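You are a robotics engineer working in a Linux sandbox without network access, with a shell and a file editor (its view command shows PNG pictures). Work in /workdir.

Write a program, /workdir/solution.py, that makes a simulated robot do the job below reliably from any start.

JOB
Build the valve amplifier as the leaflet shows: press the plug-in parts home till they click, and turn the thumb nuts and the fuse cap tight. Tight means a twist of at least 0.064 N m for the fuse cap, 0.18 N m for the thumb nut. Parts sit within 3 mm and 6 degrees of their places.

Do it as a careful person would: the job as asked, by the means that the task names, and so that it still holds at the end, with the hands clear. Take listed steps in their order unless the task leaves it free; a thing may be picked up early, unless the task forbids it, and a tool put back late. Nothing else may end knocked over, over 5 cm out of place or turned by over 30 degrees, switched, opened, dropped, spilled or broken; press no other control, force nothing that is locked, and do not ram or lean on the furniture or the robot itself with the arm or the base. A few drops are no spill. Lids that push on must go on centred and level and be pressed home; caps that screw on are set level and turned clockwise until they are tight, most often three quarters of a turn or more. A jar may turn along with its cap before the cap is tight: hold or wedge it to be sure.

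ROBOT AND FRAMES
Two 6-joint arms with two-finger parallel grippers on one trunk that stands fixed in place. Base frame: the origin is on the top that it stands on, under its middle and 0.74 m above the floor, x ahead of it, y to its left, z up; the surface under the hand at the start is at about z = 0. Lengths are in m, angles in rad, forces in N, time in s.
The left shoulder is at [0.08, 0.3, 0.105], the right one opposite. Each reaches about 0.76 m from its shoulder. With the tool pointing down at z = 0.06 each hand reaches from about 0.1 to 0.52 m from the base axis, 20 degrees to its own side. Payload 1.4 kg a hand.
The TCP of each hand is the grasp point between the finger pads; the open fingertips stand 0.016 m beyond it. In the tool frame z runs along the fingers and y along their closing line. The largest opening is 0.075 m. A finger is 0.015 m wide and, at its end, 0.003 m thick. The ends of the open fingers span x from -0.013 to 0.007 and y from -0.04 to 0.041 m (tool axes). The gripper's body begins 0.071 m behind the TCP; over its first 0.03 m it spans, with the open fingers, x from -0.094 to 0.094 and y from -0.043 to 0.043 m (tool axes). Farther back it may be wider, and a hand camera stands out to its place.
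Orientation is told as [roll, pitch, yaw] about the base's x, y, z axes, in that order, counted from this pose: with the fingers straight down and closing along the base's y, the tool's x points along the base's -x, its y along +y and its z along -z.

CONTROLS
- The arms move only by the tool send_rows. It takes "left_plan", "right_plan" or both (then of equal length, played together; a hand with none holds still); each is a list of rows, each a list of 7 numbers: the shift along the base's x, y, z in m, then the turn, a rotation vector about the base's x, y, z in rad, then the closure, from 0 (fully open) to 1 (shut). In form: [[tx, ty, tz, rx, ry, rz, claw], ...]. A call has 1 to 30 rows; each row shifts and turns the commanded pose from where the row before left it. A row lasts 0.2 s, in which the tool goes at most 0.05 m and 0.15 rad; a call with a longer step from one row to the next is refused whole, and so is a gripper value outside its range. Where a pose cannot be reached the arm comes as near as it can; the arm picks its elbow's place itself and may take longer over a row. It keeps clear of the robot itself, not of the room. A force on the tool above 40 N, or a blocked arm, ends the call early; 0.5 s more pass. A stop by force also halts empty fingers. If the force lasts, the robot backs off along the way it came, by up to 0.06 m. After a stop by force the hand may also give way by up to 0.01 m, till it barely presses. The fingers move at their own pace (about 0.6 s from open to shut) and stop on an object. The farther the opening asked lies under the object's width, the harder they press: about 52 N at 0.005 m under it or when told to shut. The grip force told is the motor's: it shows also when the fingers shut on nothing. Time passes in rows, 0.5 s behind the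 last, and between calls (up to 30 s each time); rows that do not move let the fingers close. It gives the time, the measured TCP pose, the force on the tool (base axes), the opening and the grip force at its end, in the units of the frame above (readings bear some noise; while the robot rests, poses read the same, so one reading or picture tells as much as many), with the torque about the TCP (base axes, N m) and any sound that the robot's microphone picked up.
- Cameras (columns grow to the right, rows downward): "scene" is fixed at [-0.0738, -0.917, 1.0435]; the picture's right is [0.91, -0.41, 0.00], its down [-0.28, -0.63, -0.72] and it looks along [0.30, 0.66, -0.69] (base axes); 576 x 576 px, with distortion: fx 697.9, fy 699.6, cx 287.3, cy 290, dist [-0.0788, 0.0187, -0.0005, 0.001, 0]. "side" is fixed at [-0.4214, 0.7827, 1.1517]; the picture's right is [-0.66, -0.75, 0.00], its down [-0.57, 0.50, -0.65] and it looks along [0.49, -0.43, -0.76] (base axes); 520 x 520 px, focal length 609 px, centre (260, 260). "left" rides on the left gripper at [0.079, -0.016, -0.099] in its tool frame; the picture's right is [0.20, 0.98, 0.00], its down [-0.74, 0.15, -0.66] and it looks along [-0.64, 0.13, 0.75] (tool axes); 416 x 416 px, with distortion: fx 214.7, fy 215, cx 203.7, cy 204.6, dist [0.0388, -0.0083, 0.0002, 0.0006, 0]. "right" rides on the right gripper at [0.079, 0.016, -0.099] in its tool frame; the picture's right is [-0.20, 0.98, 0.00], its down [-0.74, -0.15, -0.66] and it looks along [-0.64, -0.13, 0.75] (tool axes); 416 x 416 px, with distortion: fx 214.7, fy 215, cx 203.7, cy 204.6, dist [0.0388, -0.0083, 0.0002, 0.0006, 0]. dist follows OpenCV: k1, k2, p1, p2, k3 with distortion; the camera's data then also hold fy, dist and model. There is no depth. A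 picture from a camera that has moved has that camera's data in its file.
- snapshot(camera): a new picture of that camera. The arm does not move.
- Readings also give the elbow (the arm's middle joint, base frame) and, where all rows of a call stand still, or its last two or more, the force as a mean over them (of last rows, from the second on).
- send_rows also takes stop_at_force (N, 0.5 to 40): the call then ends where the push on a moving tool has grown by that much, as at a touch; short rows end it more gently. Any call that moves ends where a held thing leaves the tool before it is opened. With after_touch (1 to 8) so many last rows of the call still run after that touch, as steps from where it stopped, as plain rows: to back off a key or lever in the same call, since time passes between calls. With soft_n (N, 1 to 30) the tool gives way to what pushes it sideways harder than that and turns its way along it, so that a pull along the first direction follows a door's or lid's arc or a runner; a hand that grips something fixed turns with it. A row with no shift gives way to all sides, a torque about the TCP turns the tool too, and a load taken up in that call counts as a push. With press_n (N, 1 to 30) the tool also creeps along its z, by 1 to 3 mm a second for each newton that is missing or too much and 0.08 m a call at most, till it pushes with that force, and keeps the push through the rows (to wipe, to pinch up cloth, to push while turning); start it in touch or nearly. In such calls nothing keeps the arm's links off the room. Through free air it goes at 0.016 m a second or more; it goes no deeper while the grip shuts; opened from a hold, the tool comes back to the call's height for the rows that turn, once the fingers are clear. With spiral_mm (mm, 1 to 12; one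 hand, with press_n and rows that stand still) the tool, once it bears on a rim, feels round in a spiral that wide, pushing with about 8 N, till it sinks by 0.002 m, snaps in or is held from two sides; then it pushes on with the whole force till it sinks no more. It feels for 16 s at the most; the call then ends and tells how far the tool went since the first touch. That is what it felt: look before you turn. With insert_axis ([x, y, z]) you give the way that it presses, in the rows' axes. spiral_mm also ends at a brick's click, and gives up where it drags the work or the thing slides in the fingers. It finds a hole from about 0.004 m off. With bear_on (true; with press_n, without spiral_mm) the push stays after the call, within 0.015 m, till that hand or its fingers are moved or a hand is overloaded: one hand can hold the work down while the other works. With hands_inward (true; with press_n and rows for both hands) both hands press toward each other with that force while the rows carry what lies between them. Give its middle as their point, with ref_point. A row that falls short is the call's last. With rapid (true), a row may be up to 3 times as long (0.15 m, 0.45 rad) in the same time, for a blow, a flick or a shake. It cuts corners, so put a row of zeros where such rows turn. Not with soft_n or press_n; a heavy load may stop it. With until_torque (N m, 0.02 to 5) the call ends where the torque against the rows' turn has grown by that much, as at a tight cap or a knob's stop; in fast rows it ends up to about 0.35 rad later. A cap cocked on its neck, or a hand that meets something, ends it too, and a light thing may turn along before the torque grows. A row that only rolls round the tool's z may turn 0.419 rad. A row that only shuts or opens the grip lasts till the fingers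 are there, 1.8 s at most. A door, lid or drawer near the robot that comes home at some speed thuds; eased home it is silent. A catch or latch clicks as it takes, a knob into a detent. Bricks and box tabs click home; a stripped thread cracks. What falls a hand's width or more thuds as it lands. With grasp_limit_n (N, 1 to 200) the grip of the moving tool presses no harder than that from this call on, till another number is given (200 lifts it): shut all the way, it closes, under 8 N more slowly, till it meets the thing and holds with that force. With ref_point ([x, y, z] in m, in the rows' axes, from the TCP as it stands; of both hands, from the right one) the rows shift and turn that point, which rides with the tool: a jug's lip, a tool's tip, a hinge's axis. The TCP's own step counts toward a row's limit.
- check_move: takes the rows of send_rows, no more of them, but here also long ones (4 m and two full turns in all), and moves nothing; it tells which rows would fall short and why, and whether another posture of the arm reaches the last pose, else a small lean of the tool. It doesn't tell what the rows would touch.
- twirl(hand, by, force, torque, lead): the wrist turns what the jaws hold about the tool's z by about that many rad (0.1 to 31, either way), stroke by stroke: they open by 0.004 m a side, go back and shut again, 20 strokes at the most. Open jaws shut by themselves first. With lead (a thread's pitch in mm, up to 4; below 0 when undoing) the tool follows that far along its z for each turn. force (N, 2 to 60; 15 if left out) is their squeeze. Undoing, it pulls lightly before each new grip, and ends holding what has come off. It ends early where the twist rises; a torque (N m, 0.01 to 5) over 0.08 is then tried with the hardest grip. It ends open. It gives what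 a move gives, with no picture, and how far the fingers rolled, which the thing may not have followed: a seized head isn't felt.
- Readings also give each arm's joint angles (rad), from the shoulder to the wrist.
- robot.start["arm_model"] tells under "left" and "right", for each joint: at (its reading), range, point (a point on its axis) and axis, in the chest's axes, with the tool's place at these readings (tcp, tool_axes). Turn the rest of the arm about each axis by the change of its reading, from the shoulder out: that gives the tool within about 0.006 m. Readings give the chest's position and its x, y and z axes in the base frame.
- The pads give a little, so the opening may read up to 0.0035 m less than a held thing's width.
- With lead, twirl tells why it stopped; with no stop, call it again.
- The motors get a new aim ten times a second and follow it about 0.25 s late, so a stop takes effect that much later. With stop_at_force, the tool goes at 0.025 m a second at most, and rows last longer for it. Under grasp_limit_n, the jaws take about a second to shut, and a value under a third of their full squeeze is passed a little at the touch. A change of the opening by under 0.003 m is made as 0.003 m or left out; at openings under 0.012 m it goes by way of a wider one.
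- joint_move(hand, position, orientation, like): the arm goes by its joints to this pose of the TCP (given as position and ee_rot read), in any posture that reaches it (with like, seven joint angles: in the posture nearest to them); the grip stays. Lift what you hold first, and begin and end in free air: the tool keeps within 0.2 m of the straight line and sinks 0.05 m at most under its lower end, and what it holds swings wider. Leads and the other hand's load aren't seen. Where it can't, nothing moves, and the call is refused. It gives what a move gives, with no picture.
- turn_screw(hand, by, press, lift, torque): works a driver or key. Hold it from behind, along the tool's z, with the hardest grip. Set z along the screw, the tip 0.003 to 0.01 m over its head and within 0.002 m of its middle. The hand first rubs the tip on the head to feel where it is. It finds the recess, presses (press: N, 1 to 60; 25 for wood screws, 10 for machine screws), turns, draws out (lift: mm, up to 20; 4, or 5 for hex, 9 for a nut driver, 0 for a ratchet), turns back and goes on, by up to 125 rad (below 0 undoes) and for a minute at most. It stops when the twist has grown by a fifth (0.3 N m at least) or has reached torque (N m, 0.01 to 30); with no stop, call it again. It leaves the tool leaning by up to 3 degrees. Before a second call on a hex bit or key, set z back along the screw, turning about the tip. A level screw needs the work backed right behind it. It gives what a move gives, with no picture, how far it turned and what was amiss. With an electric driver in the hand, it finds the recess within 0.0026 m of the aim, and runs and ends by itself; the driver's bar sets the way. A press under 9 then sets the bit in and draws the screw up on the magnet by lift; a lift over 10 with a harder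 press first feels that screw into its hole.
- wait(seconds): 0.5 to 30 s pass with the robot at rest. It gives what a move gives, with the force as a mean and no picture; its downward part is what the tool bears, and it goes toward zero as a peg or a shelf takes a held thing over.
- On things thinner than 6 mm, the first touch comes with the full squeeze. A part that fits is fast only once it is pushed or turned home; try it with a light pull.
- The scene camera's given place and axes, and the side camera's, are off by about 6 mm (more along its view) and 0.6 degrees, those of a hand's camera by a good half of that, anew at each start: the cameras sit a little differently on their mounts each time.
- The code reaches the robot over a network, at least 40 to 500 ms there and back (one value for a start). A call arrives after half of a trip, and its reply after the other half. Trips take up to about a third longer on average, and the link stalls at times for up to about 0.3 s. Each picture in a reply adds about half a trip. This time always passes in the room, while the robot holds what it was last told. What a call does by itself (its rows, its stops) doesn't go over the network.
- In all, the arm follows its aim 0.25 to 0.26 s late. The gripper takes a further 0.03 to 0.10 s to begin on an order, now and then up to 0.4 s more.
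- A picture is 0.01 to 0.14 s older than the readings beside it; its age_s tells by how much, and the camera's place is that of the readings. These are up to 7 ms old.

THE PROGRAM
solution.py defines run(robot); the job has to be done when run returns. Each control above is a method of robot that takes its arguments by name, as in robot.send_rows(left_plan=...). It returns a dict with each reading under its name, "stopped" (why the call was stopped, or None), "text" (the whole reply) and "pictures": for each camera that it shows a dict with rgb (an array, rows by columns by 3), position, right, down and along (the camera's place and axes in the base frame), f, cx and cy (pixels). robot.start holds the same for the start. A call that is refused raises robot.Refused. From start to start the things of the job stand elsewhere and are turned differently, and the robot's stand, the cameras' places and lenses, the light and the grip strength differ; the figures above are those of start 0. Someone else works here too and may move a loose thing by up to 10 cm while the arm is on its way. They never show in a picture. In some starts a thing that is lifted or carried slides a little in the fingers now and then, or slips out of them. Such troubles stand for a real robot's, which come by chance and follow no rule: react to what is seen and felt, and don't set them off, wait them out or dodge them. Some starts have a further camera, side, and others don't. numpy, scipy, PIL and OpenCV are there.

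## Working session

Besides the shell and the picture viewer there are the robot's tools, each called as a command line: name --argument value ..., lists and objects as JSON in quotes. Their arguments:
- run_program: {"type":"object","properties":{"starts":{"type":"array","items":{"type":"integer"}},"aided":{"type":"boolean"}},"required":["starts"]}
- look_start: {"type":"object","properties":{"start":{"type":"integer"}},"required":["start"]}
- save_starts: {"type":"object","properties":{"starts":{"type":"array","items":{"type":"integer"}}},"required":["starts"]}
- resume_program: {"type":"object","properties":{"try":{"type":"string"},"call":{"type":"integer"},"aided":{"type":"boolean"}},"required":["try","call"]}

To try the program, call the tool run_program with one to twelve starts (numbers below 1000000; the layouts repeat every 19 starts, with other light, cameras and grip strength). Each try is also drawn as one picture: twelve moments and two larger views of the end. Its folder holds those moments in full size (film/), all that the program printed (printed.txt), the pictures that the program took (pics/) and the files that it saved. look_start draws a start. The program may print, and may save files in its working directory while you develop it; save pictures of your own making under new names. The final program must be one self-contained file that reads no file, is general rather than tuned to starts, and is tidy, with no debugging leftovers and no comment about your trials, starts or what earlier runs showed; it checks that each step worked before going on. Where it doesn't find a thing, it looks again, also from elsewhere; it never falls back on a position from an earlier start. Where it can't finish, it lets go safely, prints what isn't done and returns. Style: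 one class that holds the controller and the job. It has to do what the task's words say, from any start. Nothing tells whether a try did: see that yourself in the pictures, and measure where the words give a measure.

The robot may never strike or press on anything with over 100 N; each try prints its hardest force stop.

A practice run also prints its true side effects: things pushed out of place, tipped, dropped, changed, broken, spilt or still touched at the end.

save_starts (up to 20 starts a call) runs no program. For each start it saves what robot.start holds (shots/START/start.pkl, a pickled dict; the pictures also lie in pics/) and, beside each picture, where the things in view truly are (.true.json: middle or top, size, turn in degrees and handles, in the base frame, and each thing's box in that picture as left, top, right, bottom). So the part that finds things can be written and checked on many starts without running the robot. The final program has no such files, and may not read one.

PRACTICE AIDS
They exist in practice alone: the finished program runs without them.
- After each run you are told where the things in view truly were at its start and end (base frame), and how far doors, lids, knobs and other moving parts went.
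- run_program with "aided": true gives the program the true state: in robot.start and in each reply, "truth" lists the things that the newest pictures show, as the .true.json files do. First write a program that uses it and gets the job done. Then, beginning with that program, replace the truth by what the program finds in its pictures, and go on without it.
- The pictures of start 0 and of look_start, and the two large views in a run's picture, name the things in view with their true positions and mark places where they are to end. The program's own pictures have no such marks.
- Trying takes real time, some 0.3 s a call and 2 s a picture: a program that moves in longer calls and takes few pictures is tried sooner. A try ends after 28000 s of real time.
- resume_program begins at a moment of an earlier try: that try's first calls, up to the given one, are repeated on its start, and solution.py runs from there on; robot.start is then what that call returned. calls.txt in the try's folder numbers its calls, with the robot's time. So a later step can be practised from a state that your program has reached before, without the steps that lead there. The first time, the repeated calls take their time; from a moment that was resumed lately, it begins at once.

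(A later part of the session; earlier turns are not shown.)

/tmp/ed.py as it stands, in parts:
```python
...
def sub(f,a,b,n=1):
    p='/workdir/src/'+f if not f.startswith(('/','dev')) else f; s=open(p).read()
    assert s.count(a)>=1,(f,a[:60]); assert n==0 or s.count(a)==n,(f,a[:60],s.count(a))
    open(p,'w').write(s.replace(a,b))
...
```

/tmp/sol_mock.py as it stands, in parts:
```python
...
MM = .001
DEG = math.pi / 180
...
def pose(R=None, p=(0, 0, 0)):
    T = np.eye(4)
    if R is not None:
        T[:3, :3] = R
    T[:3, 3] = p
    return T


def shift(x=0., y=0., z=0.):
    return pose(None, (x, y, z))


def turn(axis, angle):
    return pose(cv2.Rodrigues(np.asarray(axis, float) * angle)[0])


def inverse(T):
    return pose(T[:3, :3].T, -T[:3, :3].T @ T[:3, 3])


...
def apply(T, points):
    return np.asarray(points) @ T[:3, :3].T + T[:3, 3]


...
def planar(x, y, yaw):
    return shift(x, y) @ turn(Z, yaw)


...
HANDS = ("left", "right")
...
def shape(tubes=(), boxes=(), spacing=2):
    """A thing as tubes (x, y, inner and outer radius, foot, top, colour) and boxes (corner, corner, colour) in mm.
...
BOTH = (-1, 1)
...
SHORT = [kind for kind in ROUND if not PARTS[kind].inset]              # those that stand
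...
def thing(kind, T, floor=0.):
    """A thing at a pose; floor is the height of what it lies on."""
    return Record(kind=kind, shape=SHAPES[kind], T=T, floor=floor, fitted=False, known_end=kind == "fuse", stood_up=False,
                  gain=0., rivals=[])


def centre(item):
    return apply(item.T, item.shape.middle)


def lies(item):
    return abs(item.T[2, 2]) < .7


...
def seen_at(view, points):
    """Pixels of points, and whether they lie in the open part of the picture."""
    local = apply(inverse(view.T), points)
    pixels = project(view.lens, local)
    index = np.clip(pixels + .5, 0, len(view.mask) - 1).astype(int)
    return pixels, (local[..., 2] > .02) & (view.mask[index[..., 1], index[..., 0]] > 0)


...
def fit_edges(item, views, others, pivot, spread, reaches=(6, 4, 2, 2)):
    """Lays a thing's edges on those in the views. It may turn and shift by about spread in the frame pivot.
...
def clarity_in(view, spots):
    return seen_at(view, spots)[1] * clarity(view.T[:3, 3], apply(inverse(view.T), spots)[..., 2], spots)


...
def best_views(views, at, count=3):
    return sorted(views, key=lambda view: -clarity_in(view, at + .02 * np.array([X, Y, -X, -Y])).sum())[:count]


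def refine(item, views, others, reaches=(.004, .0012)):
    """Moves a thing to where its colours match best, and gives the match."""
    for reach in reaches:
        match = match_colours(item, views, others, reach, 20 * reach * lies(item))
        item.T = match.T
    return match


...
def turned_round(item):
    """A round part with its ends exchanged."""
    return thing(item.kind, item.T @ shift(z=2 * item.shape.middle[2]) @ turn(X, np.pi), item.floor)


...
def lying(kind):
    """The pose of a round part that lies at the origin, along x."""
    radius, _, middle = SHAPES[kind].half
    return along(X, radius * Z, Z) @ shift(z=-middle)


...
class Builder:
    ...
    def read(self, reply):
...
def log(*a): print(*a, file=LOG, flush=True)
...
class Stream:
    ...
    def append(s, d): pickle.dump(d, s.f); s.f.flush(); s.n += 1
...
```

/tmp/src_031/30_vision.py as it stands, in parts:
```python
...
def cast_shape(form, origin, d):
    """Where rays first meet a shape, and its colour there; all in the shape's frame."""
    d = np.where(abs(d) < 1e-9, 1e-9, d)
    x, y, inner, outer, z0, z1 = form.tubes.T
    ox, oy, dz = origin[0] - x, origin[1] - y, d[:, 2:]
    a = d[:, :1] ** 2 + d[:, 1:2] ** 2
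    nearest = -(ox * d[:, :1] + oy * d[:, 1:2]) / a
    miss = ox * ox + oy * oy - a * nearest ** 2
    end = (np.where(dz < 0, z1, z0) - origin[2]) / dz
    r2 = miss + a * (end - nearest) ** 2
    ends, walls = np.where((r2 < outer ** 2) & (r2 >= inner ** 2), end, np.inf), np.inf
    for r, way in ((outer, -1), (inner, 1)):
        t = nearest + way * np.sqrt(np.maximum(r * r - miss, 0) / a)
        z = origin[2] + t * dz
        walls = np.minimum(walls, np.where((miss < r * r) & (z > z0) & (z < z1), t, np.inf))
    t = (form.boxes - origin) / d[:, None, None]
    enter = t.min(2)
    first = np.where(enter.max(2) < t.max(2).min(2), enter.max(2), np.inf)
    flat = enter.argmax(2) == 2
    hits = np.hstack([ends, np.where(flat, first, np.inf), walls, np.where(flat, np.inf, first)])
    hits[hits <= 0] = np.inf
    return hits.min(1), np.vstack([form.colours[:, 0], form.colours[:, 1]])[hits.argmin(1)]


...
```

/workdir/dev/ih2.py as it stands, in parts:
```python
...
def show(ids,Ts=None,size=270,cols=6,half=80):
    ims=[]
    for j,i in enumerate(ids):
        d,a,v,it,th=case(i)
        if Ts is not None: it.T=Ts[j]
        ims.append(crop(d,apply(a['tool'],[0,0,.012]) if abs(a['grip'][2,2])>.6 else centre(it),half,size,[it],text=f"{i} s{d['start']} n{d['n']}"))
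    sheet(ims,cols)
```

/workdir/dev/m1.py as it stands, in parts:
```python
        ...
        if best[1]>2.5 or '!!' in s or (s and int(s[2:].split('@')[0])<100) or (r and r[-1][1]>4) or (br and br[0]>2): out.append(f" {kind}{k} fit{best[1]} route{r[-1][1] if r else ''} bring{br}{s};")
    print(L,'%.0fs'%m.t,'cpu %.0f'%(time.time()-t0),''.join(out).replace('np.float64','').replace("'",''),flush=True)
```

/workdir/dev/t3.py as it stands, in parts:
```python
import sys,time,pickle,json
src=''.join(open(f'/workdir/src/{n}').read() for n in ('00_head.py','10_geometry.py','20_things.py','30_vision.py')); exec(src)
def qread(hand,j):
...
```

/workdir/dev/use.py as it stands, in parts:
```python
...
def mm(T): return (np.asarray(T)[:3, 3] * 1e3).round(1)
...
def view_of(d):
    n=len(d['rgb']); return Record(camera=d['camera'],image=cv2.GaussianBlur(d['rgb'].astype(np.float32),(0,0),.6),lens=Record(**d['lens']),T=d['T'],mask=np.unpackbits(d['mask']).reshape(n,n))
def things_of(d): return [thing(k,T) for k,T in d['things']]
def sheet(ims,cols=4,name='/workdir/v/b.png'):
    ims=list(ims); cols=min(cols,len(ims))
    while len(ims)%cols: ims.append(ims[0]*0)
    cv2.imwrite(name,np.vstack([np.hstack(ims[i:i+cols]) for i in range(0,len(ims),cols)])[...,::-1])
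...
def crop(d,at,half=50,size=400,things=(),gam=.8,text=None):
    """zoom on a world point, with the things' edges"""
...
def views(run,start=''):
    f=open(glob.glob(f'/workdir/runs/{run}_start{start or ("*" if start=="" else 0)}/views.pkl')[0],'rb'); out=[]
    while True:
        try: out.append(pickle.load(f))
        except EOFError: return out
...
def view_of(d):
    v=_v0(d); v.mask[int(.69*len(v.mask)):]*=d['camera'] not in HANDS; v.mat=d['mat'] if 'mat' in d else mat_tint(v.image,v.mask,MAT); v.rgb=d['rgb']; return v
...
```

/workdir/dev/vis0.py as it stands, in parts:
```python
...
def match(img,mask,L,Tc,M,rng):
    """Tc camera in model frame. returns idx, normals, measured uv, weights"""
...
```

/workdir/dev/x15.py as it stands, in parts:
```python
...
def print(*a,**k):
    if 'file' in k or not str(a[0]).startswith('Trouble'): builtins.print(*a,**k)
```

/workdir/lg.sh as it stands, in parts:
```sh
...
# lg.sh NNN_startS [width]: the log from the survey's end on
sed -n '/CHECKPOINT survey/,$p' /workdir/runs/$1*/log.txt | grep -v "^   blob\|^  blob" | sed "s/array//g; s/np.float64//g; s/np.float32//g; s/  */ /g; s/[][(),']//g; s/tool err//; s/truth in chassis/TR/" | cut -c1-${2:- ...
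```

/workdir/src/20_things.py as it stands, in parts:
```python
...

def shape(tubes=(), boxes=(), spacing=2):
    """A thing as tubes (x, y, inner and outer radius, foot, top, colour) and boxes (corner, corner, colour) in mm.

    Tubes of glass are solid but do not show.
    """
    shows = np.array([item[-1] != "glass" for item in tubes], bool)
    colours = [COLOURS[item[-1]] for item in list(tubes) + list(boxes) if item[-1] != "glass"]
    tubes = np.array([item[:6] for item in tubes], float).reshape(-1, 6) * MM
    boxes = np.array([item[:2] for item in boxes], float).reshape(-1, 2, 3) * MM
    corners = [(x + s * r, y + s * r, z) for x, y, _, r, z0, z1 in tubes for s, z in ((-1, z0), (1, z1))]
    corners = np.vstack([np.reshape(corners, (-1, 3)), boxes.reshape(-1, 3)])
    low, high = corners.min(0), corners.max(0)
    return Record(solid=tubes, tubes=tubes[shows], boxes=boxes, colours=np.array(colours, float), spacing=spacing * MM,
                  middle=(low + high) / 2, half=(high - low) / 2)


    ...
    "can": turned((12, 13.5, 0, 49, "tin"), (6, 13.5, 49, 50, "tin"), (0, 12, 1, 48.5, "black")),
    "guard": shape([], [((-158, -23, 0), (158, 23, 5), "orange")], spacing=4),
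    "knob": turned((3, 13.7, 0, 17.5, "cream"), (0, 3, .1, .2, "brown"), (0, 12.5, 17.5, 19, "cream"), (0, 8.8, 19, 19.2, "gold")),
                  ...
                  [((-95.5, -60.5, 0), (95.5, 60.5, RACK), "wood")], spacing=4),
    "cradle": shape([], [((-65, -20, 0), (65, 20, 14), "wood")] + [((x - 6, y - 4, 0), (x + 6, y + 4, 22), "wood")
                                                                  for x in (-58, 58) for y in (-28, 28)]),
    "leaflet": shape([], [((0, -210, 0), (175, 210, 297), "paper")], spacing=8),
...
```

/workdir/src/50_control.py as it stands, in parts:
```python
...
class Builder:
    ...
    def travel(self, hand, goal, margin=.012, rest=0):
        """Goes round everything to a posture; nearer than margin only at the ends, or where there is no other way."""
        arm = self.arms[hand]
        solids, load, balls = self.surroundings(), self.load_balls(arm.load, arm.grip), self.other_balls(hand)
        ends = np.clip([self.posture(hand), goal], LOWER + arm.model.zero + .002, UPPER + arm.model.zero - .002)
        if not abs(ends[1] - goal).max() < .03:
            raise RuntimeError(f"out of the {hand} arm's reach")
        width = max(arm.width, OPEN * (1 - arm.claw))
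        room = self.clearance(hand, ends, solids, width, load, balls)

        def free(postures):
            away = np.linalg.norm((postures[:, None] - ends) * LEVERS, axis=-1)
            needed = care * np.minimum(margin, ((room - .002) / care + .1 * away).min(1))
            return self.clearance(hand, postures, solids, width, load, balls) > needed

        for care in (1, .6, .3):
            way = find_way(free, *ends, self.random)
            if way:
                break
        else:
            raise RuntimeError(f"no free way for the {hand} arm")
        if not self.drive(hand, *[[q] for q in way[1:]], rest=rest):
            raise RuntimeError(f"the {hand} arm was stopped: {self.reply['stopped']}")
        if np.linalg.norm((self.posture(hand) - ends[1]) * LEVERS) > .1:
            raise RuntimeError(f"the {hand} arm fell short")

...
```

```bash
cd /workdir; python3 - <<'EOF'
import glob,re,collections,numpy as np
S=collections.defaultdict(list)
for f in glob.glob('runs/0[23][0238]_start*/log.txt'):
    for l in open(f):
        m=re.match(r'\s+(pick fit|in hand) ([a-z ]+) \[.*\] ([0-9.]+) (\d+)',l)
        if m: S[m[1],m[2]].append(float(m[3]))
for k,v in sorted(S.items()): print(k,len(v),np.percentile(v,[0,3,10,50,90]).round(2))
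EOF
cat > dev/n11.py <<'EOF'
exec(open('/workdir/dev/use.py').read())
ims=[]
for run,st,n0,n1,at in (('033',98,565,590,(129.2,-113.1,12)),('033',96,915,1040,None)):
    V=[d for d in views(run,st) if n0<=d['n']<=n1]
    if at is None:
        for d in V: print(d['n'],[ (np.round(np.array(t['centre'])*1e3),t['tilt']) for t in d['truth'] or [] if 'knob' in t['name']],[ (mm(T),round(T[2,2],1)) for k,T in d['things'] if k=='knob'])
        continue
    for d in V:
        v=view_of(d); p=np.array(at)*MM
        if seen_at(v,p[None])[1][0]: z=apply(inverse(v.T),p)[2]; ims.append(crop(d,p,.025*215/z,240,text='%d z%.0f'%(d['n'],z*1e3)))
sheet(ims[:8])
EOF
python3 dev/n11.py | sed 's/array//g; s/np.float64//g' | cut -c1-200 | awk 'NR%3==1' | head -20
```

```text
('in hand', 'can') 187 [0.11 0.25 0.33 0.58 0.8 ]
('in hand', 'capacitor') 227 [0.09 0.3  0.35 0.56 0.78]
('in hand', 'fuse') 125 [0.   0.   0.23 0.53 0.78]
('in hand', 'fuse cap') 98 [0.21 0.31 0.63 0.83 0.96]
('in hand', 'guard') 90 [0.33 0.4  0.56 0.82 0.98]
('in hand', 'input valve') 103 [0.13 0.19 0.25 0.37 0.49]
('in hand', 'knob') 125 [0.15 0.29 0.4  0.53 0.65]
('in hand', 'nut') 310 [0.08 0.17 0.51 0.74 0.9 ]
('in hand', 'output valve') 95 [0.08 0.2  0.23 0.4  0.54]
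('in hand', 'rectifier') 61 [0.22 0.23 0.27 0.43 0.57]
('in hand', 'transformer') 221 [0.49 0.57 0.65 0.8  0.9 ]
('pick fit', 'can') 50 [0.48 0.51 0.6  0.77 0.94]
('pick fit', 'capacitor') 57 [0.27 0.3  0.33 0.47 0.67]
('pick fit', 'fuse') 102 [0.06 0.11 0.16 0.28 0.48]
('pick fit', 'fuse cap') 43 [0.3  0.34 0.77 0.86 0.96]
('pick fit', 'guard') 41 [0.02 0.55 0.68 0.93 1.  ]
('pick fit', 'input valve') 69 [0.25 0.31 0.35 0.43 0.56]
('pick fit', 'knob') 61 [0.13 0.15 0.19 0.75 0.82]
('pick fit', 'nut') 129 [0.43 0.55 0.62 0.83 0.94]
('pick fit', 'output valve') 62 [0.31 0.34 0.36 0.45 0.58]
('pick fit', 'rectifier') 35 [0.23 0.25 0.28 0.44 0.56]
('pick fit', 'transformer') 91 [0.31 0.54 0.66 0.82 0.9 ]
916 [(([512.,  -9.,  10.]), 0)] [(([511.5,  -7.1,   0. ]), (1.0)), (([ 298.9, -318.4,    0. ]), (1.0))]
929 [(([512.,  -9.,  10.]), 0)] [(([511.5,  -7.1,   0. ]), (1.0)), (([ 303.3, -313.7,   -0.4]), (1.0))]
935 [(([512.,  -9.,  10.]), 0)] [(([511.5,  -7.1,   0. ]), (1.0)), (([ 303.3, -313.7,   -0.4]), (1.0))]
941 [(([512.,  -9.,  10.]), 0)] [(([511.5,  -7.1,   0. ]), (1.0)), (([ 300.3, -323.8,    0. ]), (1.0)), (([ 411.1, -337.8,    0. ]), (1.0))]
947 [(([512.,  -9.,  10.]), 0)] [(([511.5,  -7.1,   0. ]), (1.0)), (([ 411.1, -337.8,    0. ]), (1.0)), (([ 310.6, -299.8,   13.7]), (0.0))]
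954 [(([512.,  -9.,  10.]), 0)] [(([511.5,  -7.1,   0. ]), (1.0)), (([ 310.6, -299.8,   13.7]), (0.0))]
960 [(([512.,  -9.,  10.]), 0)] [(([511.5,  -7.1,   0. ]), (1.0)), (([ 310.6, -299.8,   13.7]), (0.0))]
968 [(([512.,  -9.,  10.]), 0)] [(([511.5,  -7.1,   0. ]), (1.0)), (([ 310.6, -299.8,   13.7]), (0.0))]
974 [(([512.,  -9.,  10.]), 0)] [(([511.5,  -7.1,   0. ]), (1.0)), (([ 310.6, -299.8,   13.7]), (0.0))]
981 [(([512.,  -9.,  10.]), 0)] [(([511.5,  -7.1,   0. ]), (1.0)), (([ 310.6, -299.8,   13.7]), (0.0))]
992 [(([370.,  19.,  84.]), 0)] [(([368.9,  19.9,  73.2]), (1.0)), (([ 310.6, -299.8,   13.7]), (0.0))]
1024 [(([370.,  19.,  62.]), 0)] [(([369. ,  20.1,  53. ]), (1.0)), (([ 311.5, -300. ,   13.9]), (-0.0))]
1030 [(([370.,  19.,  62.]), 0)] [(([369. ,  20.1,  53. ]), (1.0)), (([ 311.5, -300. ,   13.9]), (-0.0))]
1036 [(([370.,  19.,  62.]), 0)] [(([369. ,  20.1,  53. ]), (1.0)), (([ 292.2, -313.6,   18.7]), (-1.0))]
```

View /workdir/v/b.png

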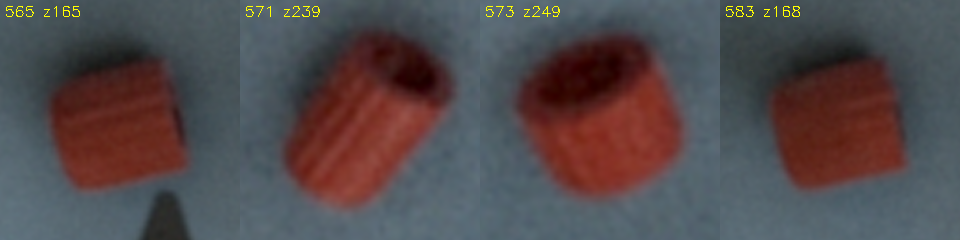

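```bash
cd /workdir; cat > dev/n11.py <<'EOF'
exec(open('/workdir/dev/use.py').read())
run,st,at,half=sys.argv[1],int(sys.argv[2]),np.array(eval(sys.argv[3]))*MM,float(sys.argv[4])*MM
ns=eval(sys.argv[5]); cnt=int(sys.argv[6]) if len(sys.argv)>6 else 8
V=[d for d in views(run,st) if ns[0]<=d['n']<=ns[1]]; ims=[]
for d in V:
    v=view_of(d)
    if seen_at(v,at[None])[1][0]:
        z=apply(inverse(v.T),at)[2]
        if z<.33: ims.append(crop(d,at,half*215/z,250,text='%d z%.0f'%(d['n'],z*1e3)))
print(len(ims)); sheet([ims[int(k)] for k in np.unique(np.linspace(0,len(ims)-1,cnt).round())])
EOF
python3 dev/n11.py 033 96 "(320,-315,10)" 90 "(20,1100)" 12
```

```text
41
```

View /workdir/v/b.png

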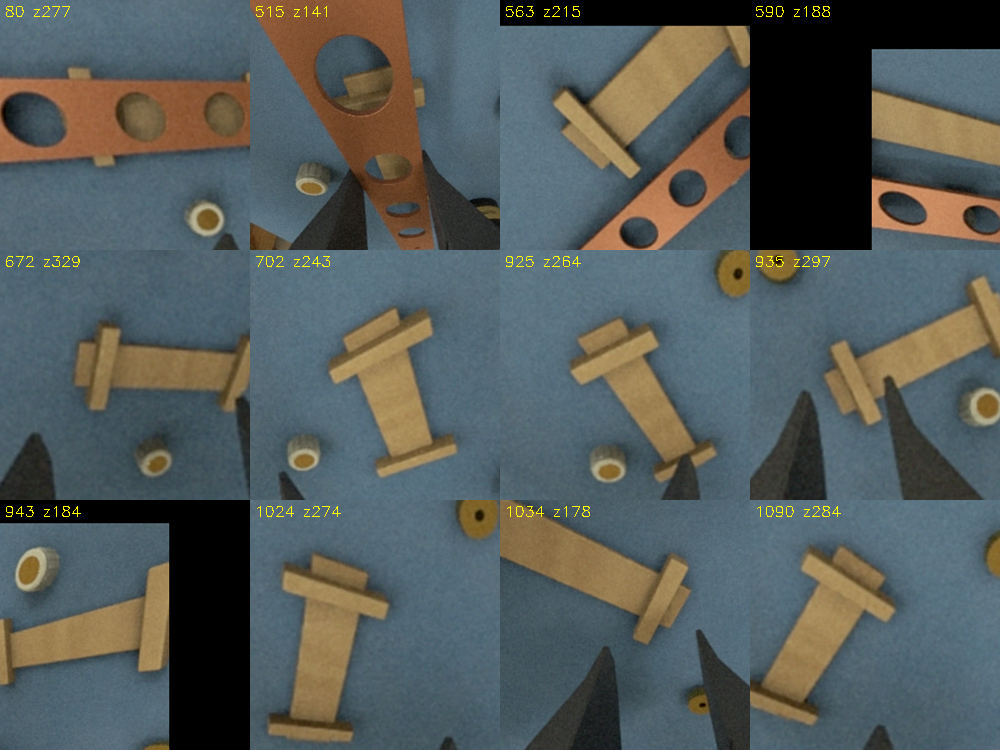

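```bash
cd /workdir; cat > dev/n12.py <<'EOF'
exec(open('/workdir/dev/use.py').read())
ims=[]
for run,st,at,half,ns,cnt in eval(sys.argv[1]):
    at=np.array(at)*MM; V=[d for d in views(run,st) if ns[0]<=d['n']<=ns[1]]; L=[]
    for d in V:
        v=view_of(d)
        if d['camera'] in HANDS and seen_at(v,at[None])[1][0]:
            z=apply(inverse(v.T),at)[2]; L.append((-clarity_in(v,at[None])[0],len(L),crop(d,at,half*MM*215/z,250,text='%d: %d z%.0f'%(st,d['n'],z*1e3))))
    ims+=[l[2] for l in sorted(L)[:cnt]]
sheet(ims)
EOF
python3 dev/n12.py "[('033',95,(156.7,52.9,55),45,(329,414),2),('033',106,(221.8,-39,55),45,(437,564),2),('033',102,(246.3,-79,3),45,(286,366),2),('033',103,(389.6,411,3),45,(380,467),2),('033',100,(232,-281,79),60,(600,830),2),('033',97,(200,100,55),130,(1000,1170),2)]"; grep -n "DROPPED knob" -A60 runs/033_start97/log.txt | grep blob | tail -8;  grep -n "DROPPED input" -A45 runs/033_start100/log.txt | grep -v "blob" | head -5; grep -n "DROPPED input" -A70 runs/033_start100/log.txt | grep -B6 SURVEY | head -8
```

```text
311-  blob [380.2 637.7] 1428 ('can', 1868, np.float64(1.7), 0)
312-  blob [515.3 429.8] 1220 ('output valve', 1836, np.float64(1.71), 0)
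313-  blob [585.4 536.9] 1184 ('output valve', 1743, np.float64(1.72), 0)
314-  blob [99.9 32. ] 716 ('nut', 1471, np.float64(2.85), 1)
315-  blob [ 502.  -136.5] 704 ('nut', 1485, np.float64(2.97), 1)
316-  blob [444.  107.6] 668 ('input valve', 922, np.float64(1.32), 0)
317-  blob [493.4 -11.3] 2840 ('transformer', 5471, np.float64(1.96), 1)
318-  blob [480.7 135.5] 1812 ('capacitor', 2898, np.float64(1.46), 0)
178:DROPPED input valve over up 6 ang -8 [ 226.9 -280.3  107.1] ('truth in chassis', array([  -2.2, -101.1,   79. ]), 'world', array([ 232. , -281.3,   79. ]), 'tilt', 0, 'yaw', 175.0, [0.052, 0.106])
179-TROUBLE n 643 test drop ['do_step', 'do_step', 'insert', 'bring']
211-SURVEY {'input valve': -1}
212-===== input valve 0 t 1520.2
213-   fits input valve {'left': (0, np.float64(inf)), 'right': (0, np.float64(0.3))}
205-  blob [ 428.2 -812.9] 760 ('nut', 1666, np.float64(3.03), 1)
206-  blob [ 453.2 -624.3] 704 ('nut', 1707, np.float64(3.09), 1)
207-  blob [ 337.2 -606.6] 692 ('nut', 1576, np.float64(2.89), 1)
208-  blob [191.2   8.8] 576 ('input valve', 1105, np.float64(1.52), 0)
209-  blob [ 627.3 -593.2] 320 None
210-  blob [ 225.8 -282.5] 252 None
211-SURVEY {'input valve': -1}
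```

View /workdir/v/b.png

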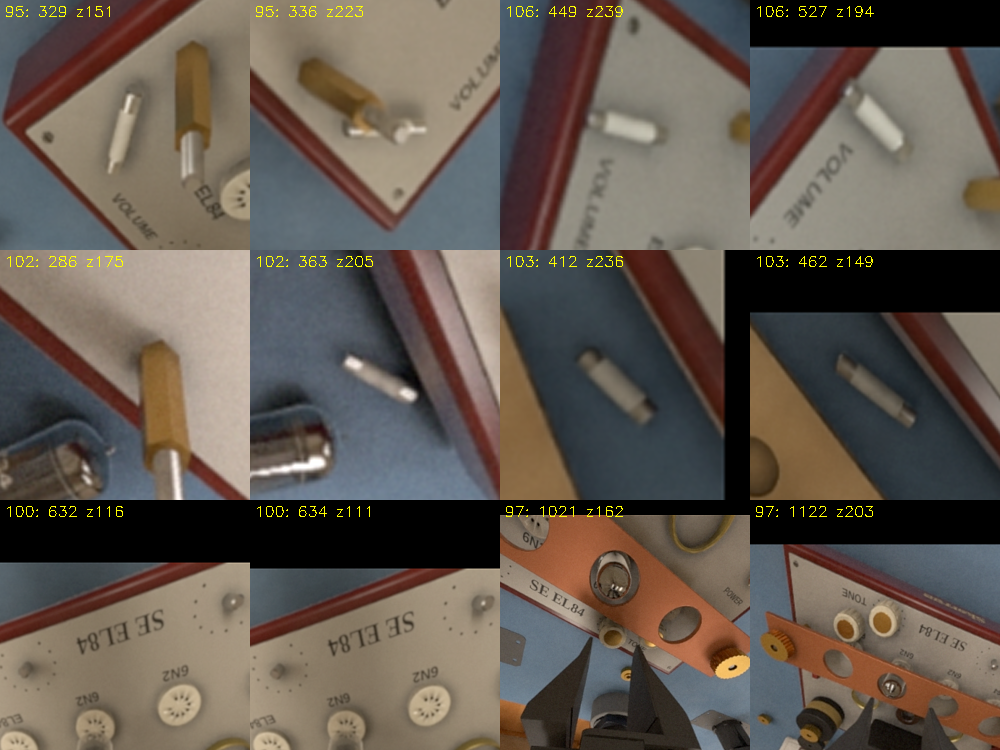

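```bash
cd /workdir; cat > dev/n13.py <<'EOF'
exec(open('/workdir/dev/use.py').read())
def edge_share(item, views, others):
    fits = [fit_edges(item, [view], others, pose(None, centre(item)), [0, 0, .15 * lies(item), .003, .003, .0005], (5, 3, 2)) for view in views]
    return sum(f.share*f.count for f in fits)/max(sum(f.count for f in fits),1)
def hyps(kind,at,floor=0):
    up=thing(kind,shift(at[0],at[1],floor)); return [up,turned_round(up)]+[thing(kind,shift(at[0],at[1],floor)@turn(Z,a*DEG)@lying(kind)) for a in range(0,360,30)]
def test(tag,V,kind,at,floor=0):
    th=[t for t in things_of(V[-1]) if t.kind not in('room','bases') and np.linalg.norm(centre(t)[:2]-at[:2])>.015]
    vs=best_views([view_of(d) for d in V if d['camera'] in HANDS],at); t0=time.time(); H=hyps(kind,at,floor)
    g=[refine(h,vs,th).gain for h in H]; s=np.array([edge_share(h,vs,th) for h in H]); g=np.array(g)
    print(tag,kind,'up %.2f/%d head %.2f/%d lie'%(s[0],g[0],s[1],g[1]),(s[2:]*100).round().astype(int),'g',(g[2:]/100).round().astype(int),'%.1fs'%(time.time()-t0))
def rng(run,st,a,b): return [d for d in views(run,st) if a<=d['n']<=b]
test('LY15',rng('033',98,566,575),'fuse cap',np.array([129.2,-113.1,12])*MM)
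test('LY79',rng('033',101,512,600),'fuse cap',np.array([174.4,62.1,12])*MM)
V=rng('033',98,120,200); print([ (d['n'],d['tag']) for d in V][:3]); test('LY28',V,'transformer',np.array([472.1,-64.8,28])*MM)
test('HEAD',rng('033',101,100,200),'transformer',np.array([238.9,-199.3,77])*MM,.052)
test('WOOD',rng('033',96,921,940),'knob',np.array([300.3,-323.8,10])*MM)
for st in (95,96,99,102,105):
    V=[d for d in views('033',st)]; n=[k for k,d in enumerate(V) if d['tag']=='transformer'][0]; S=[d for d in V[:n] if d['tag']=='survey']; S.append({**V[n],'camera':'x'})
    for kind in SHORT:
        t=[t for t in things_of(V[n]) if t.kind==kind][0]; test('up%d'%st,S,kind,centre(t))
EOF
python3 dev/n13.py; grep -h "NOTED\|^near" runs/032_start98/log.txt | sed 's/array//g' | cut -c1-200
```

```text
LY15 fuse cap up 0.56/1460 head 0.32/1322 lie [36 36 37 67 66 25 33 34 32 68 69 30] g [11 11 11 14 13 11 11 11 11 13 13 11] 1.0s
LY79 fuse cap up 0.51/1556 head 0.27/1340 lie [55 30 31 35 26 60 59 24 38 34 26 54] g [14 13 13 13 13 14 14 13 13 13 13 14] 1.1s
[(120, 'transformer'), (122, 'transformer'), (124, 'transformer')]
LY28 transformer up 0.11/1319 head 0.11/1323 lie [15 16 16 18 40 19 14 16 17 20 39 19] g [11  9 12 17 20 16 11  9 12 16 20 16] 1.5s
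HEAD transformer up 0.32/1814 head 0.32/1855 lie [20 14 19 17 19 22 21 13 20 15 17 21] g [4 5 8 7 6 4 5 5 8 7 6 4] 1.6s
WOOD knob up 0.24/499 head 0.23/493 lie [26 25 32 26 21 21 26 27 24 30 32 18] g [5 5 4 4 5 4 5 5 4 4 4 4] 1.2s
up95 transformer up 0.86/5599 head 0.85/5579 lie [27 21 18 24 34 32 29 21 19 24 33 34] g [30 32 31 34 34 33 30 32 31 34 34 33] 1.4s
up95 nut up 0.60/1135 head 0.61/1069 lie [26 30 31 29 38 26 35 30 35 33 38 31] g [8 8 7 8 8 8 9 8 7 8 8 9] 0.8s
up95 fuse cap up 0.94/2038 head 0.50/1827 lie [24 52 44 24 37 49 25 58 56 36 52 39] g [13 15 15 14 15 15 13 15 15 14 15 15] 1.0s
up95 knob up 0.80/1781 head 0.53/1494 lie [41 46 48 53 41 40 34 31 37 38 38 45] g [11 12 12 12 11 11 10 10 10 11 11 11] 1.2s
up96 transformer up 0.87/6655 head 0.87/6645 lie [34 32 23 17 17 24 32 30 22 16 17 23] g [43 43 41 40 40 41 43 43 41 40 40 41] 1.4s
up96 nut up 0.90/1584 head 0.65/1568 lie [37 28 40 28 35 29 29 31 32 34 33 36] g [13 13 13 11 10 11 13 14 13 11 10 11] 0.8s
up96 fuse cap up 0.95/1398 head 0.56/1266 lie [59 25 29 35 30 62 56 38 49 52 40 64] g [10 10 10 10  9 10 10 10 10 10  9 10] 1.1s
up96 knob up 0.84/1637 head 0.64/1402 lie [58 57 37 37 35 43 40 44 50 43 32 38] g [11 10 10 10 10 10 10 10 10 11 11 12] 1.2s
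up99 transformer up 0.84/4979 head 0.83/4972 lie [30 29 29 25 20 28 27 28 28 24 20 25] g [34 35 33 31 31 32 34 35 33 30 31 32] 1.2s
up99 nut up 0.77/1658 head 0.74/1650 lie [25 24 26 28 26 28 29 28 23 26 26 27] g [12 12 11 11 12 11 12 12 11 12 12 11] 0.9s
up99 fuse cap up 0.87/1400 head 0.44/1185 lie [45 47 45 52 48 37 38 35 33 41 51 36] g [10 10 10 10 11 10 10 10 10 10 11 10] 1.1s
up99 knob up 0.78/1677 head 0.46/1352 lie [28 27 30 26 26 22 22 25 36 35 33 25] g [11 11 10  9 10 10 10 10 10 10 10 10] 1.1s
up102 transformer up 0.86/6429 head 0.85/6417 lie [25 25 21 24 18 24 25 25 21 23 17 24] g [43 42 42 44 43 43 43 42 42 42 43 43] 1.1s
up102 nut up 0.68/1542 head 0.66/1470 lie [27 40 42 42 31 28 43 32 35 36 35 29] g [10 10 12 13 13 12 10 10 12 13 13 11] 0.8s
up102 fuse cap up 0.72/1609 head 0.39/1367 lie [50 56 42 35 36 57 54 50 47 39 46 60] g [ 6 13  6  6  6  6  6 13  6  6  6  6] 0.8s
up102 knob up 0.71/1704 head 0.52/1305 lie [39 34 35 36 27 35 35 29 35 30 25 36] g [ 9 10 10 10 10 10 10 10  9  9 10 10] 0.9s
up105 transformer up 0.86/5545 head 0.85/5522 lie [20 17 15 19 24 23 22 17 16 19 24 22] g [34 33 34 36 36 36 34 33 34 36 36 36] 1.2s
up105 nut up 0.94/1653 head 0.75/1613 lie [29 31 32 35 34 42 34 26 30 33 29 29] g [12 11 10 11 13 13 12 10 10 11 13 13] 1.0s
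up105 fuse cap up 0.90/1957 head 0.48/1726 lie [60 31 33 33 35 28 61 40 49 55 42 47] g [14 13 14 15 13 13 14 13 14 14 13 13] 1.0s
up105 knob up 0.80/1726 head 0.53/1422 lie [44 47 40 51 44 37 43 35 35 29 31 34] g [10 11 11 11 11 10 10 10 10 10 10 10] 1.1s
NOTED nut 1.0 [-0.6  5.4  0. ] ('truth in chassis', ([244.,  59.,   7.]), 'world', ([ 379.4, -112.1,    7. ]), 'tilt', 0, 'yaw', -104.0, [0.0, 0.014])
near ('truth in chassis', ([244.,  59.,   7.]), 'world', ([ 379.4, -112.1,    7. ]), 'tilt', 0, 'yaw', -104.0, [0.0, 0.014])
near ('truth in chassis', ([244.,  59.,   7.]), 'world', ([ 379.4, -112.1,    7. ]), 'tilt', 0, 'yaw', -104.0, [0.0, 0.014])
near ('truth in chassis', ([244.,  59.,   7.]), 'world', ([ 379.4, -112.1,    7. ]), 'tilt', 0, 'yaw', -104.0, [0.0, 0.014])
near ('truth in chassis', ([244.,  59.,   7.]), 'world', ([ 379.4, -112.1,    7. ]), 'tilt', 0, 'yaw', -104.0, [0.0, 0.014])
NOTED fuse cap 1.0 [2.1 3.4 0. ] ('truth in chassis', ([-417., -189.,   12.]), 'world', ([129.8, 548.3,  12. ]), 'tilt', 180, 'yaw', -174.0, [0.0, 0.024])
near ('truth in chassis', ([-417., -189.,   12.]), 'world', ([129.8, 548.3,  12. ]), 'tilt', 180, 'yaw', -174.0, [0.0, 0.024])
near ('truth in chassis', ([-417., -189.,   12.]), 'world', ([129.8, 548.3,  12. ]), 'tilt', 180, 'yaw', -174.0, [0.0, 0.024])
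near ('truth in chassis', ([-417., -189.,   12.]), 'world', ([129.8, 548.3,  12. ]), 'tilt', 180, 'yaw', -174.0, [0.0, 0.024])
near ('truth in chassis', ([-417., -189.,   12.]), 'world', ([129.8, 548.3,  12. ]), 'tilt', 180, 'yaw', -174.0, [0.0, 0.024])
NOTED knob -1.0 [  4.6 -75.4   0. ] ('truth in chassis', ([  4., 153.,  10.]), 'world', ([472.8, 128.2,  10. ]), 'tilt', 0, 'yaw', 165.0, [0.0, 0.019])
near ('truth in chassis', ([  4., 153.,  10.]), 'world', ([472.8, 128.2,  10. ]), 'tilt', 0, 'yaw', 165.0, [0.0, 0.019])
near ('truth in chassis', ([  4., 153.,  10.]), 'world', ([472.8, 128.2,  10. ]), 'tilt', 0, 'yaw', 165.0, [0.0, 0.019])
near ('truth in chassis', ([  4., 153.,  10.]), 'world', ([472.8, 128.2,  10. ]), 'tilt', 0, 'yaw', 165.0, [0.0, 0.019])
near ('truth in chassis', ([  4., 153.,  10.]), 'world', ([472.8, 128.2,  10. ]), 'tilt', 0, 'yaw', 165.0, [0.0, 0.019])
```

```bash
cd /workdir; cat > dev/n14.py <<'EOF'
exec(open('/workdir/dev/use.py').read())
V=[view_of(d) for d in views('033',96) if 690<=d['n']<=1100 and d['camera'] in HANDS]
at=np.array([.36,-.31,.01]); vs=best_views(V,at,8)
def mk(L,W,H,X0,T,Y1,H1): return shape([], [((-L, -W, 0), (L, W, H), "wood")] + [((s*X0 - T, -Y1, 0), (s*X0 + T, Y1, H1), "wood") for s in BOTH])
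def score(p):
    it=Record(shape=mk(*p),T=planar(.36,-.31,0)); F=[fit_edges(it,[v],[],it.T,[0,0,.03,.004,.004,.0005],(6,3,2)) for v in vs]
    return sum(f.share*f.count for f in F)/sum(f.count for f in F),F
p=np.array([76,15,6,58,6,32,14.]); best=score(p)[0]
for step in (3,1.5,.7):
  for rep in range(2):
    for k in range(7):
        for s in (-1,1):
            q=p.copy(); q[k]+=s*step; sc=score(q)[0]
            if sc>best: best,p=sc,q
  print(p,best)
it=Record(shape=mk(*p)); F=score(p)[1]; ims=[]
for v,f in list(zip(vs,F))[:4]:
    d=[d for d in views('033',96) if np.allclose(d['T'],v.T)][0]; it.T=f.T; z=apply(inverse(v.T),at)[2]; ims.append(crop(d,at,.09*215/z,300,[it]))
sheet(ims)
EOF
python3 dev/n14.py
```

```text
[73. 15.  9. 58.  6. 29. 14.] 0.25300737291424136
[73.  16.5  7.5 58.   6.  30.5 14. ] 0.287171439780306
[73.  15.8  6.8 58.7  6.  29.8 14. ] 0.31705395825128
```

View /workdir/v/b.png

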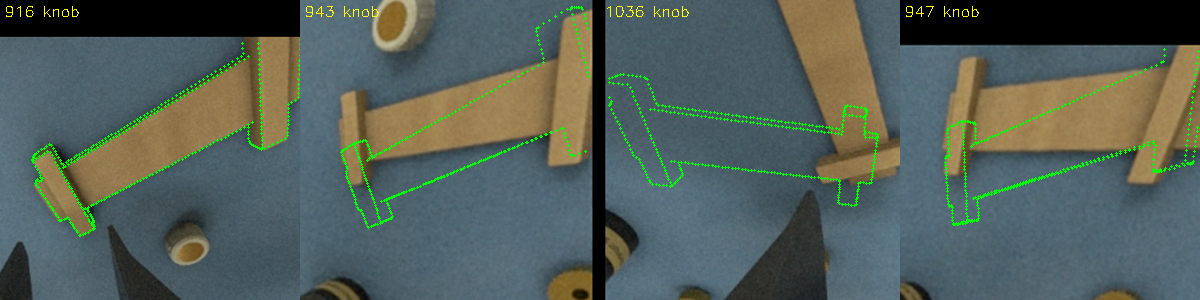

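```bash
cd /workdir; sed -n '/DROPPED guard/,/missed the guard/p' runs/033_start99/log.txt | grep -v "blob" | sed "s/array//g; s/np.float64//g; s/  */ /g; s/[][(),']//g" | cut -c1-210 | head -60;  sed -n '/DROPPED guard/,/no room at the guard/p' runs/033_start96/log.txt | grep -v "blob" | sed "s/array//g; s/np.float64//g; s/  */ /g; s/[][(),']//g" | cut -c1-210 | head -30
```

```text
DROPPED guard up 37 ang -0  254.3 -137.1 75.7 truth in chassis 368. -76. 10. world  252.6 -137.9 10.  tilt 3 yaw -1.0 0.0 0.02
TROUBLE n 582 test drop do_step do_step insert bring
SURVEY {nut: -1}
===== guard 0 t 1449.4
 fits guard {left: 0 1.1 right: 0 inf}
 route guard left 1.7
 pick fit guard  -0. 0. -0.2 -12.6 3.1 1.  0.65 123
 in hand guard -0.1 -0.5 -0. 0. 0.8 -1.3 0.60 60
 bring guard 1.4
 sight left  0.2 -0. 0. -0.1 -0.7 -0.7 0.73 242
 in hand guard -0.1 0.4 0.4 -0. 0.4 -0.6 0.51 61
 sight left 0.1 0.1 0. 0.3 0.4 0.4 0.72 258
 in hand guard -0.1 -0.4 0.3 0. 0.5 -0.6 0.43 60
set down n 739 mid  0.4 -1.1 105.2 TR None F  3.2 -4. 7.6 M 13. -2. -6. w 45.6 
2.0N -0.4 1.0 -0.62.0N -8.0 0.2 -0.92.9N -2.4 -0.2 -1.30.4N -6.0 0.0 -1.04.5N 1.7 0.8 -0.70.3N -6.5 0.8 -0.64.8N 2.5 2.6 -0.40.0N -1.1 1.7 -0.45.0N 1.7 -1.8 -0.50.7N -5.0 -0.5 -0.85.3N 2.6 -1.2 -0.50.2N -1.3 -1
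 bring guard 1.7
 sight left  0.1 0. 0. -0.6 -0.3 -0.5 0.73 268
 in hand guard -0.1 0.9 0. -0. 0.2 -0.9 0.44 64
 sight left -0.1 0. -0. 0.1 0.3 0.5 0.73 256
 in hand guard -0.1 0.8 0.1 -0. 0.1 -1.  0.35 62
set down n 773 mid  -0.6 -0.4 106.1 TR None F -0.2 0.1 2.8 M 15. 7. -4. w 45.6 
2.0N 1.4 3.2 0.72.0N -16.9 -3.8 -2.8lower n 779 mid  8.6 3.3 102.3 TR None F -3.1 -1.8 15.3 M -45. 10. 3. w 45.6 
2.0N -1.6 8.9 0.12.0N -4.3 9.0 0.55.0N 9.9 0.4 1.24.4N -9.3 2.9 1.24.0N 8.3 2.7 1.32.8N -5.8 5.8 1.02.8N 7.3 5.9 0.92.4N -3.4 5.3 1.12.3N 1.0 5.1 0.53.1N -4.7 3.3 0.84.2N 9.3 0.2 0.94.3N -12.0 5.2 1.23.4N 8.1 4
 bring guard 1.7
 sight left  0. -0.1 0.1 -0.2 0.1 -0.  0.71 258
 in hand guard -0.2 1.7 -0.1 -0.2 0.2 -2.4 0.42 62
 sight left -0.1 0.1 0. 0.2 0.2 0.1 0.70 254
 in hand guard -0.2 2.3 -0.4 0.8 0.3 0.1 0.39 76
set down n 808 mid  2.1 0.4 103.7 TR None F  0.8 -1.3 2.6 M -25. 7. -4. w 45.6 
2.0N 1.3 0.4 -0.12.0N -7.9 -0.4 -0.62.7N -1.3 -0.9 -0.70.8N -6.8 -0.7 -0.74.3N 2.8 0.5 -0.60.1N -2.9 0.3 0.14.7N 4.1 2.2 -0.00.6N -4.8 2.0 -0.34.9N 3.4 -1.6 -0.50.7N -5.9 -1.2 -0.25.3N 4.2 -2.4 -0.30.5N -3.4 -1
 bring guard 1.8
 sight left  0. -0.1 -0.1 -0.1 -0.2 0.2 0.71 251
 in hand guard -0.1 1.3 -0.1 -0.1 -0. -1.  0.33 61
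 sight left  0.1 -0.1 0.1 -0. 0.5 0.3 0.69 251
 in hand guard -0.3 2.1 -0.2 -0.2 0.2 -3.2 0.40 62
set down n 843 mid  1. -0.7 105.4 TR None F  2.9 -2.5 8.4 M 11. -1. 1. w 45.6 
2.0N 1.4 -0.5 -0.42.0N -10.2 1.1 -0.82.9N -0.2 -0.2 -0.80.3N -8.7 -0.6 -0.34.4N 3.2 1.3 -0.10.0N -6.3 1.4 -0.14.9N 3.9 3.5 -0.10.0N -5.8 3.0 -0.15.4N 3.8 -2.0 -0.20.1N -8.4 -2.8 -0.25.9N 3.8 -1.4 0.30.0N -7.8 -
TROUBLE n 863 the guard does not go into its place do_step do_step insert
 spot guard 0.6 1 0
SURVEY {}
===== guard 0 t 1947.2
 fits guard {left: 0 1.1 right: 0 inf}
 route guard left 1.7
 pick fit guard  0. -0. 0.1 2.9 4.2 -0.6 0.98 131
TROUBLE n 970 the left hand missed the guard do_step do_step fetch pick_up close_on
DROPPED guard up 22 ang -0  298.8 -373.2 65.2 truth in chassis  -48.7 -476.6 17.  world  295.9 -372.4 17.  tilt 6 yaw 3.0 0.0 0.033
TROUBLE n 520 test drop do_step do_step insert bring
SURVEY {}
===== guard 0 t 1320.0
 fits guard {left: 1 1.3 right: 10 2.7}
 route guard right 2.7
 pick fit guard -0. -0. 1.6 2. -2.5 0.3 0.65 212
 in hand guard -0. -3.5 0.2 0.4 -0.6 1.6 0.80 82
 bring guard inf
TROUBLE n 628 the right hand has no room at the guards place do_step do_step insert bring bring
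```

```bash
cd /workdir; for f in runs/02[2-9]_*/log.txt runs/03[0-3]_*/log.txt; do grep -H "^TROUBLE.*\(left the tool\|slipped out\|has slid\)" $f | sed "s/runs.//; s/.log.txt//; s/stopped in row/row/; s/; the commanded.*one//; s/[][',]//g; s/do_step //g; s/the held thing//; s/was stopped//; s/TROUBLE//"; done | cut -c1-150; ls -d runs/028* runs/030* runs/031* runs/033* | wc -l; grep -c "left the tool" runs/030*/calls_log.txt | tr '\n' ' ' | sed 's/runs.030_//g; s/.calls_log.txt//g'
```

```text
030_start63: n 1149 the right arm : row 5 (right hand):  left the tool insert bring travel
030_start83: n 623 the capacitor slipped out of the left hand fetch pick_up check_load
030_start83: n 1025 the can has slid in the left hand fetch pick_up check_load
030_start87: n 1279 the nut has slid in the right hand insert bring check_load
030_start87: n 1322 the nut has slid in the right hand insert bring check_load
030_start89: n 409 the fuse has slid in the right hand fetch pick_up check_load
030_start90: n 638 the left arm : row 7 (left hand):  left the tool fetch hand_over travel
033_start100: n 833 the right arm : row 4 (right hand):  left the tool insert bring travel
033_start95: n 119 the left arm : row 6 (left hand):  left the tool recover free_hands set_down travel
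44
start63:1 start80:0 start83:1 start84:0 start87:0 start88:0 start89:0 start90:1 start91:0 start92:0 start93:0 start94:1 
```

```bash
cd /workdir; cp -r src /tmp/src_033; cat > /tmp/e.py <<'EOF'
exec(open('/workdir/dev/ed.py').read())
sub('20_things.py','def shape(tubes=(), boxes=(), spacing=2):','def shape(tubes=(), boxes=(), spacing=2, pierced=False):')
sub('20_things.py','''    Tubes of glass are solid but do not show.
''','''    Tubes of glass are solid but do not show. In a pierced thing, the tubes' bores go through the boxes.
''')
sub('20_things.py','middle=(low + high) / 2, half=(high - low) / 2)','pierced=pierced, middle=(low + high) / 2, half=(high - low) / 2)')
sub('20_things.py','''shape([], [((-158, -23, 0), (158, 23, 5), "orange")], spacing=4),''','''shape([(s * x, 0, r, r + 1, 0, 5, "orange") for s in BOTH for x, r in ((29.3, 15), (88, 15), (145.4, 4))],
                   [((-158, -23, 0), (158, 23, 5), "orange")], spacing=4, pierced=True),''')
sub('20_things.py','''shape([], [((-65, -20, 0), (65, 20, 14), "wood")] + [((x - 6, y - 4, 0), (x + 6, y + 4, 22), "wood")
                                                                  for x in (-58, 58) for y in (-28, 28)]),''','''shape([], [((-73, -16, 0), (73, 16, 7), "wood")] + [((x - 6, -30, 0), (x + 6, 30, 14), "wood")
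                                                                 for x in (-58.7, 58.7)], spacing=3),''')
sub('30_vision.py','''    flat = enter.argmax(2) == 2
''','''    if form.pierced:
        first[(r2 < inner ** 2).any(1)] = np.inf
    flat = enter.argmax(2) == 2
''')
EOF
python3 /tmp/e.py; cat > dev/n15.py <<'EOF'
exec(open('/workdir/dev/use.py').read())
cases=[]
for st in (96,100,104):
    V=views('033',st); n=[k for k,d in enumerate(V) if d['tag']=='transformer'][0]; th=things_of(V[n]); g=[t for t in th if t.kind=='guard'][0]
    S=[d for d in V[:n] if d['tag']=='survey' and d['camera'] in HANDS]; vs=[view_of(d) for d in S]; oth=[t for t in th if t.kind=='cradle']
    cases+=[(v,g.T,oth,S[[id(x) for x in vs].index(id(v))]) for v in best_views(vs,centre(g),3)]
def mk(p): return shape([(s*x,0,r,r+1,0,p[8],"orange") for s in BOTH for x,r in p[:6].reshape(3,2)],[((-p[6],-p[7],0),(p[6],p[7],p[8]),"orange")],spacing=4,pierced=True)
def score(p):
    F=[fit_edges(Record(shape=mk(p),T=T),[v],oth,T,[0,0,.03,.004,.004,.001],(6,3,2)) for v,T,oth,d in cases]
    return sum(f.share*f.count for f in F)/sum(f.count for f in F),F
p=np.array([29.3,15,88,15,145.4,4,158,23,5]); best=score(p)[0]; print(best)
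for step in (2,1,.5):
  for rep in range(2):
    for k in (1,3,5,6,7,8):
        for s in (-1,1):
            q=p.copy(); q[k]+=s*step; sc=score(q)[0]
            if sc>best: best,p=sc,q
  print(p,best)
F=score(p)[1]; ims=[]
for (v,T,oth,d),f in list(zip(cases,F))[::3]:
    at=apply(T,[.06,0,0]); z=apply(inverse(v.T),at)[2]; ims.append(crop(d,at,.11*215/z,400,[Record(shape=mk(p),T=f.T)]))
sheet(ims)
EOF
python3 dev/n15.py
```

```text
0.7900232018561485
[ 29.3  15.   88.   15.  145.4   0.  160.   23.    3. ] 0.8501639344262295
[ 29.3  15.   88.   15.  145.4   0.  159.   23.    2. ] 0.883423180592992
[ 29.3  14.5  88.   14.5 145.4   0.  159.5  23.5   1.5] 0.9174991943280696
```

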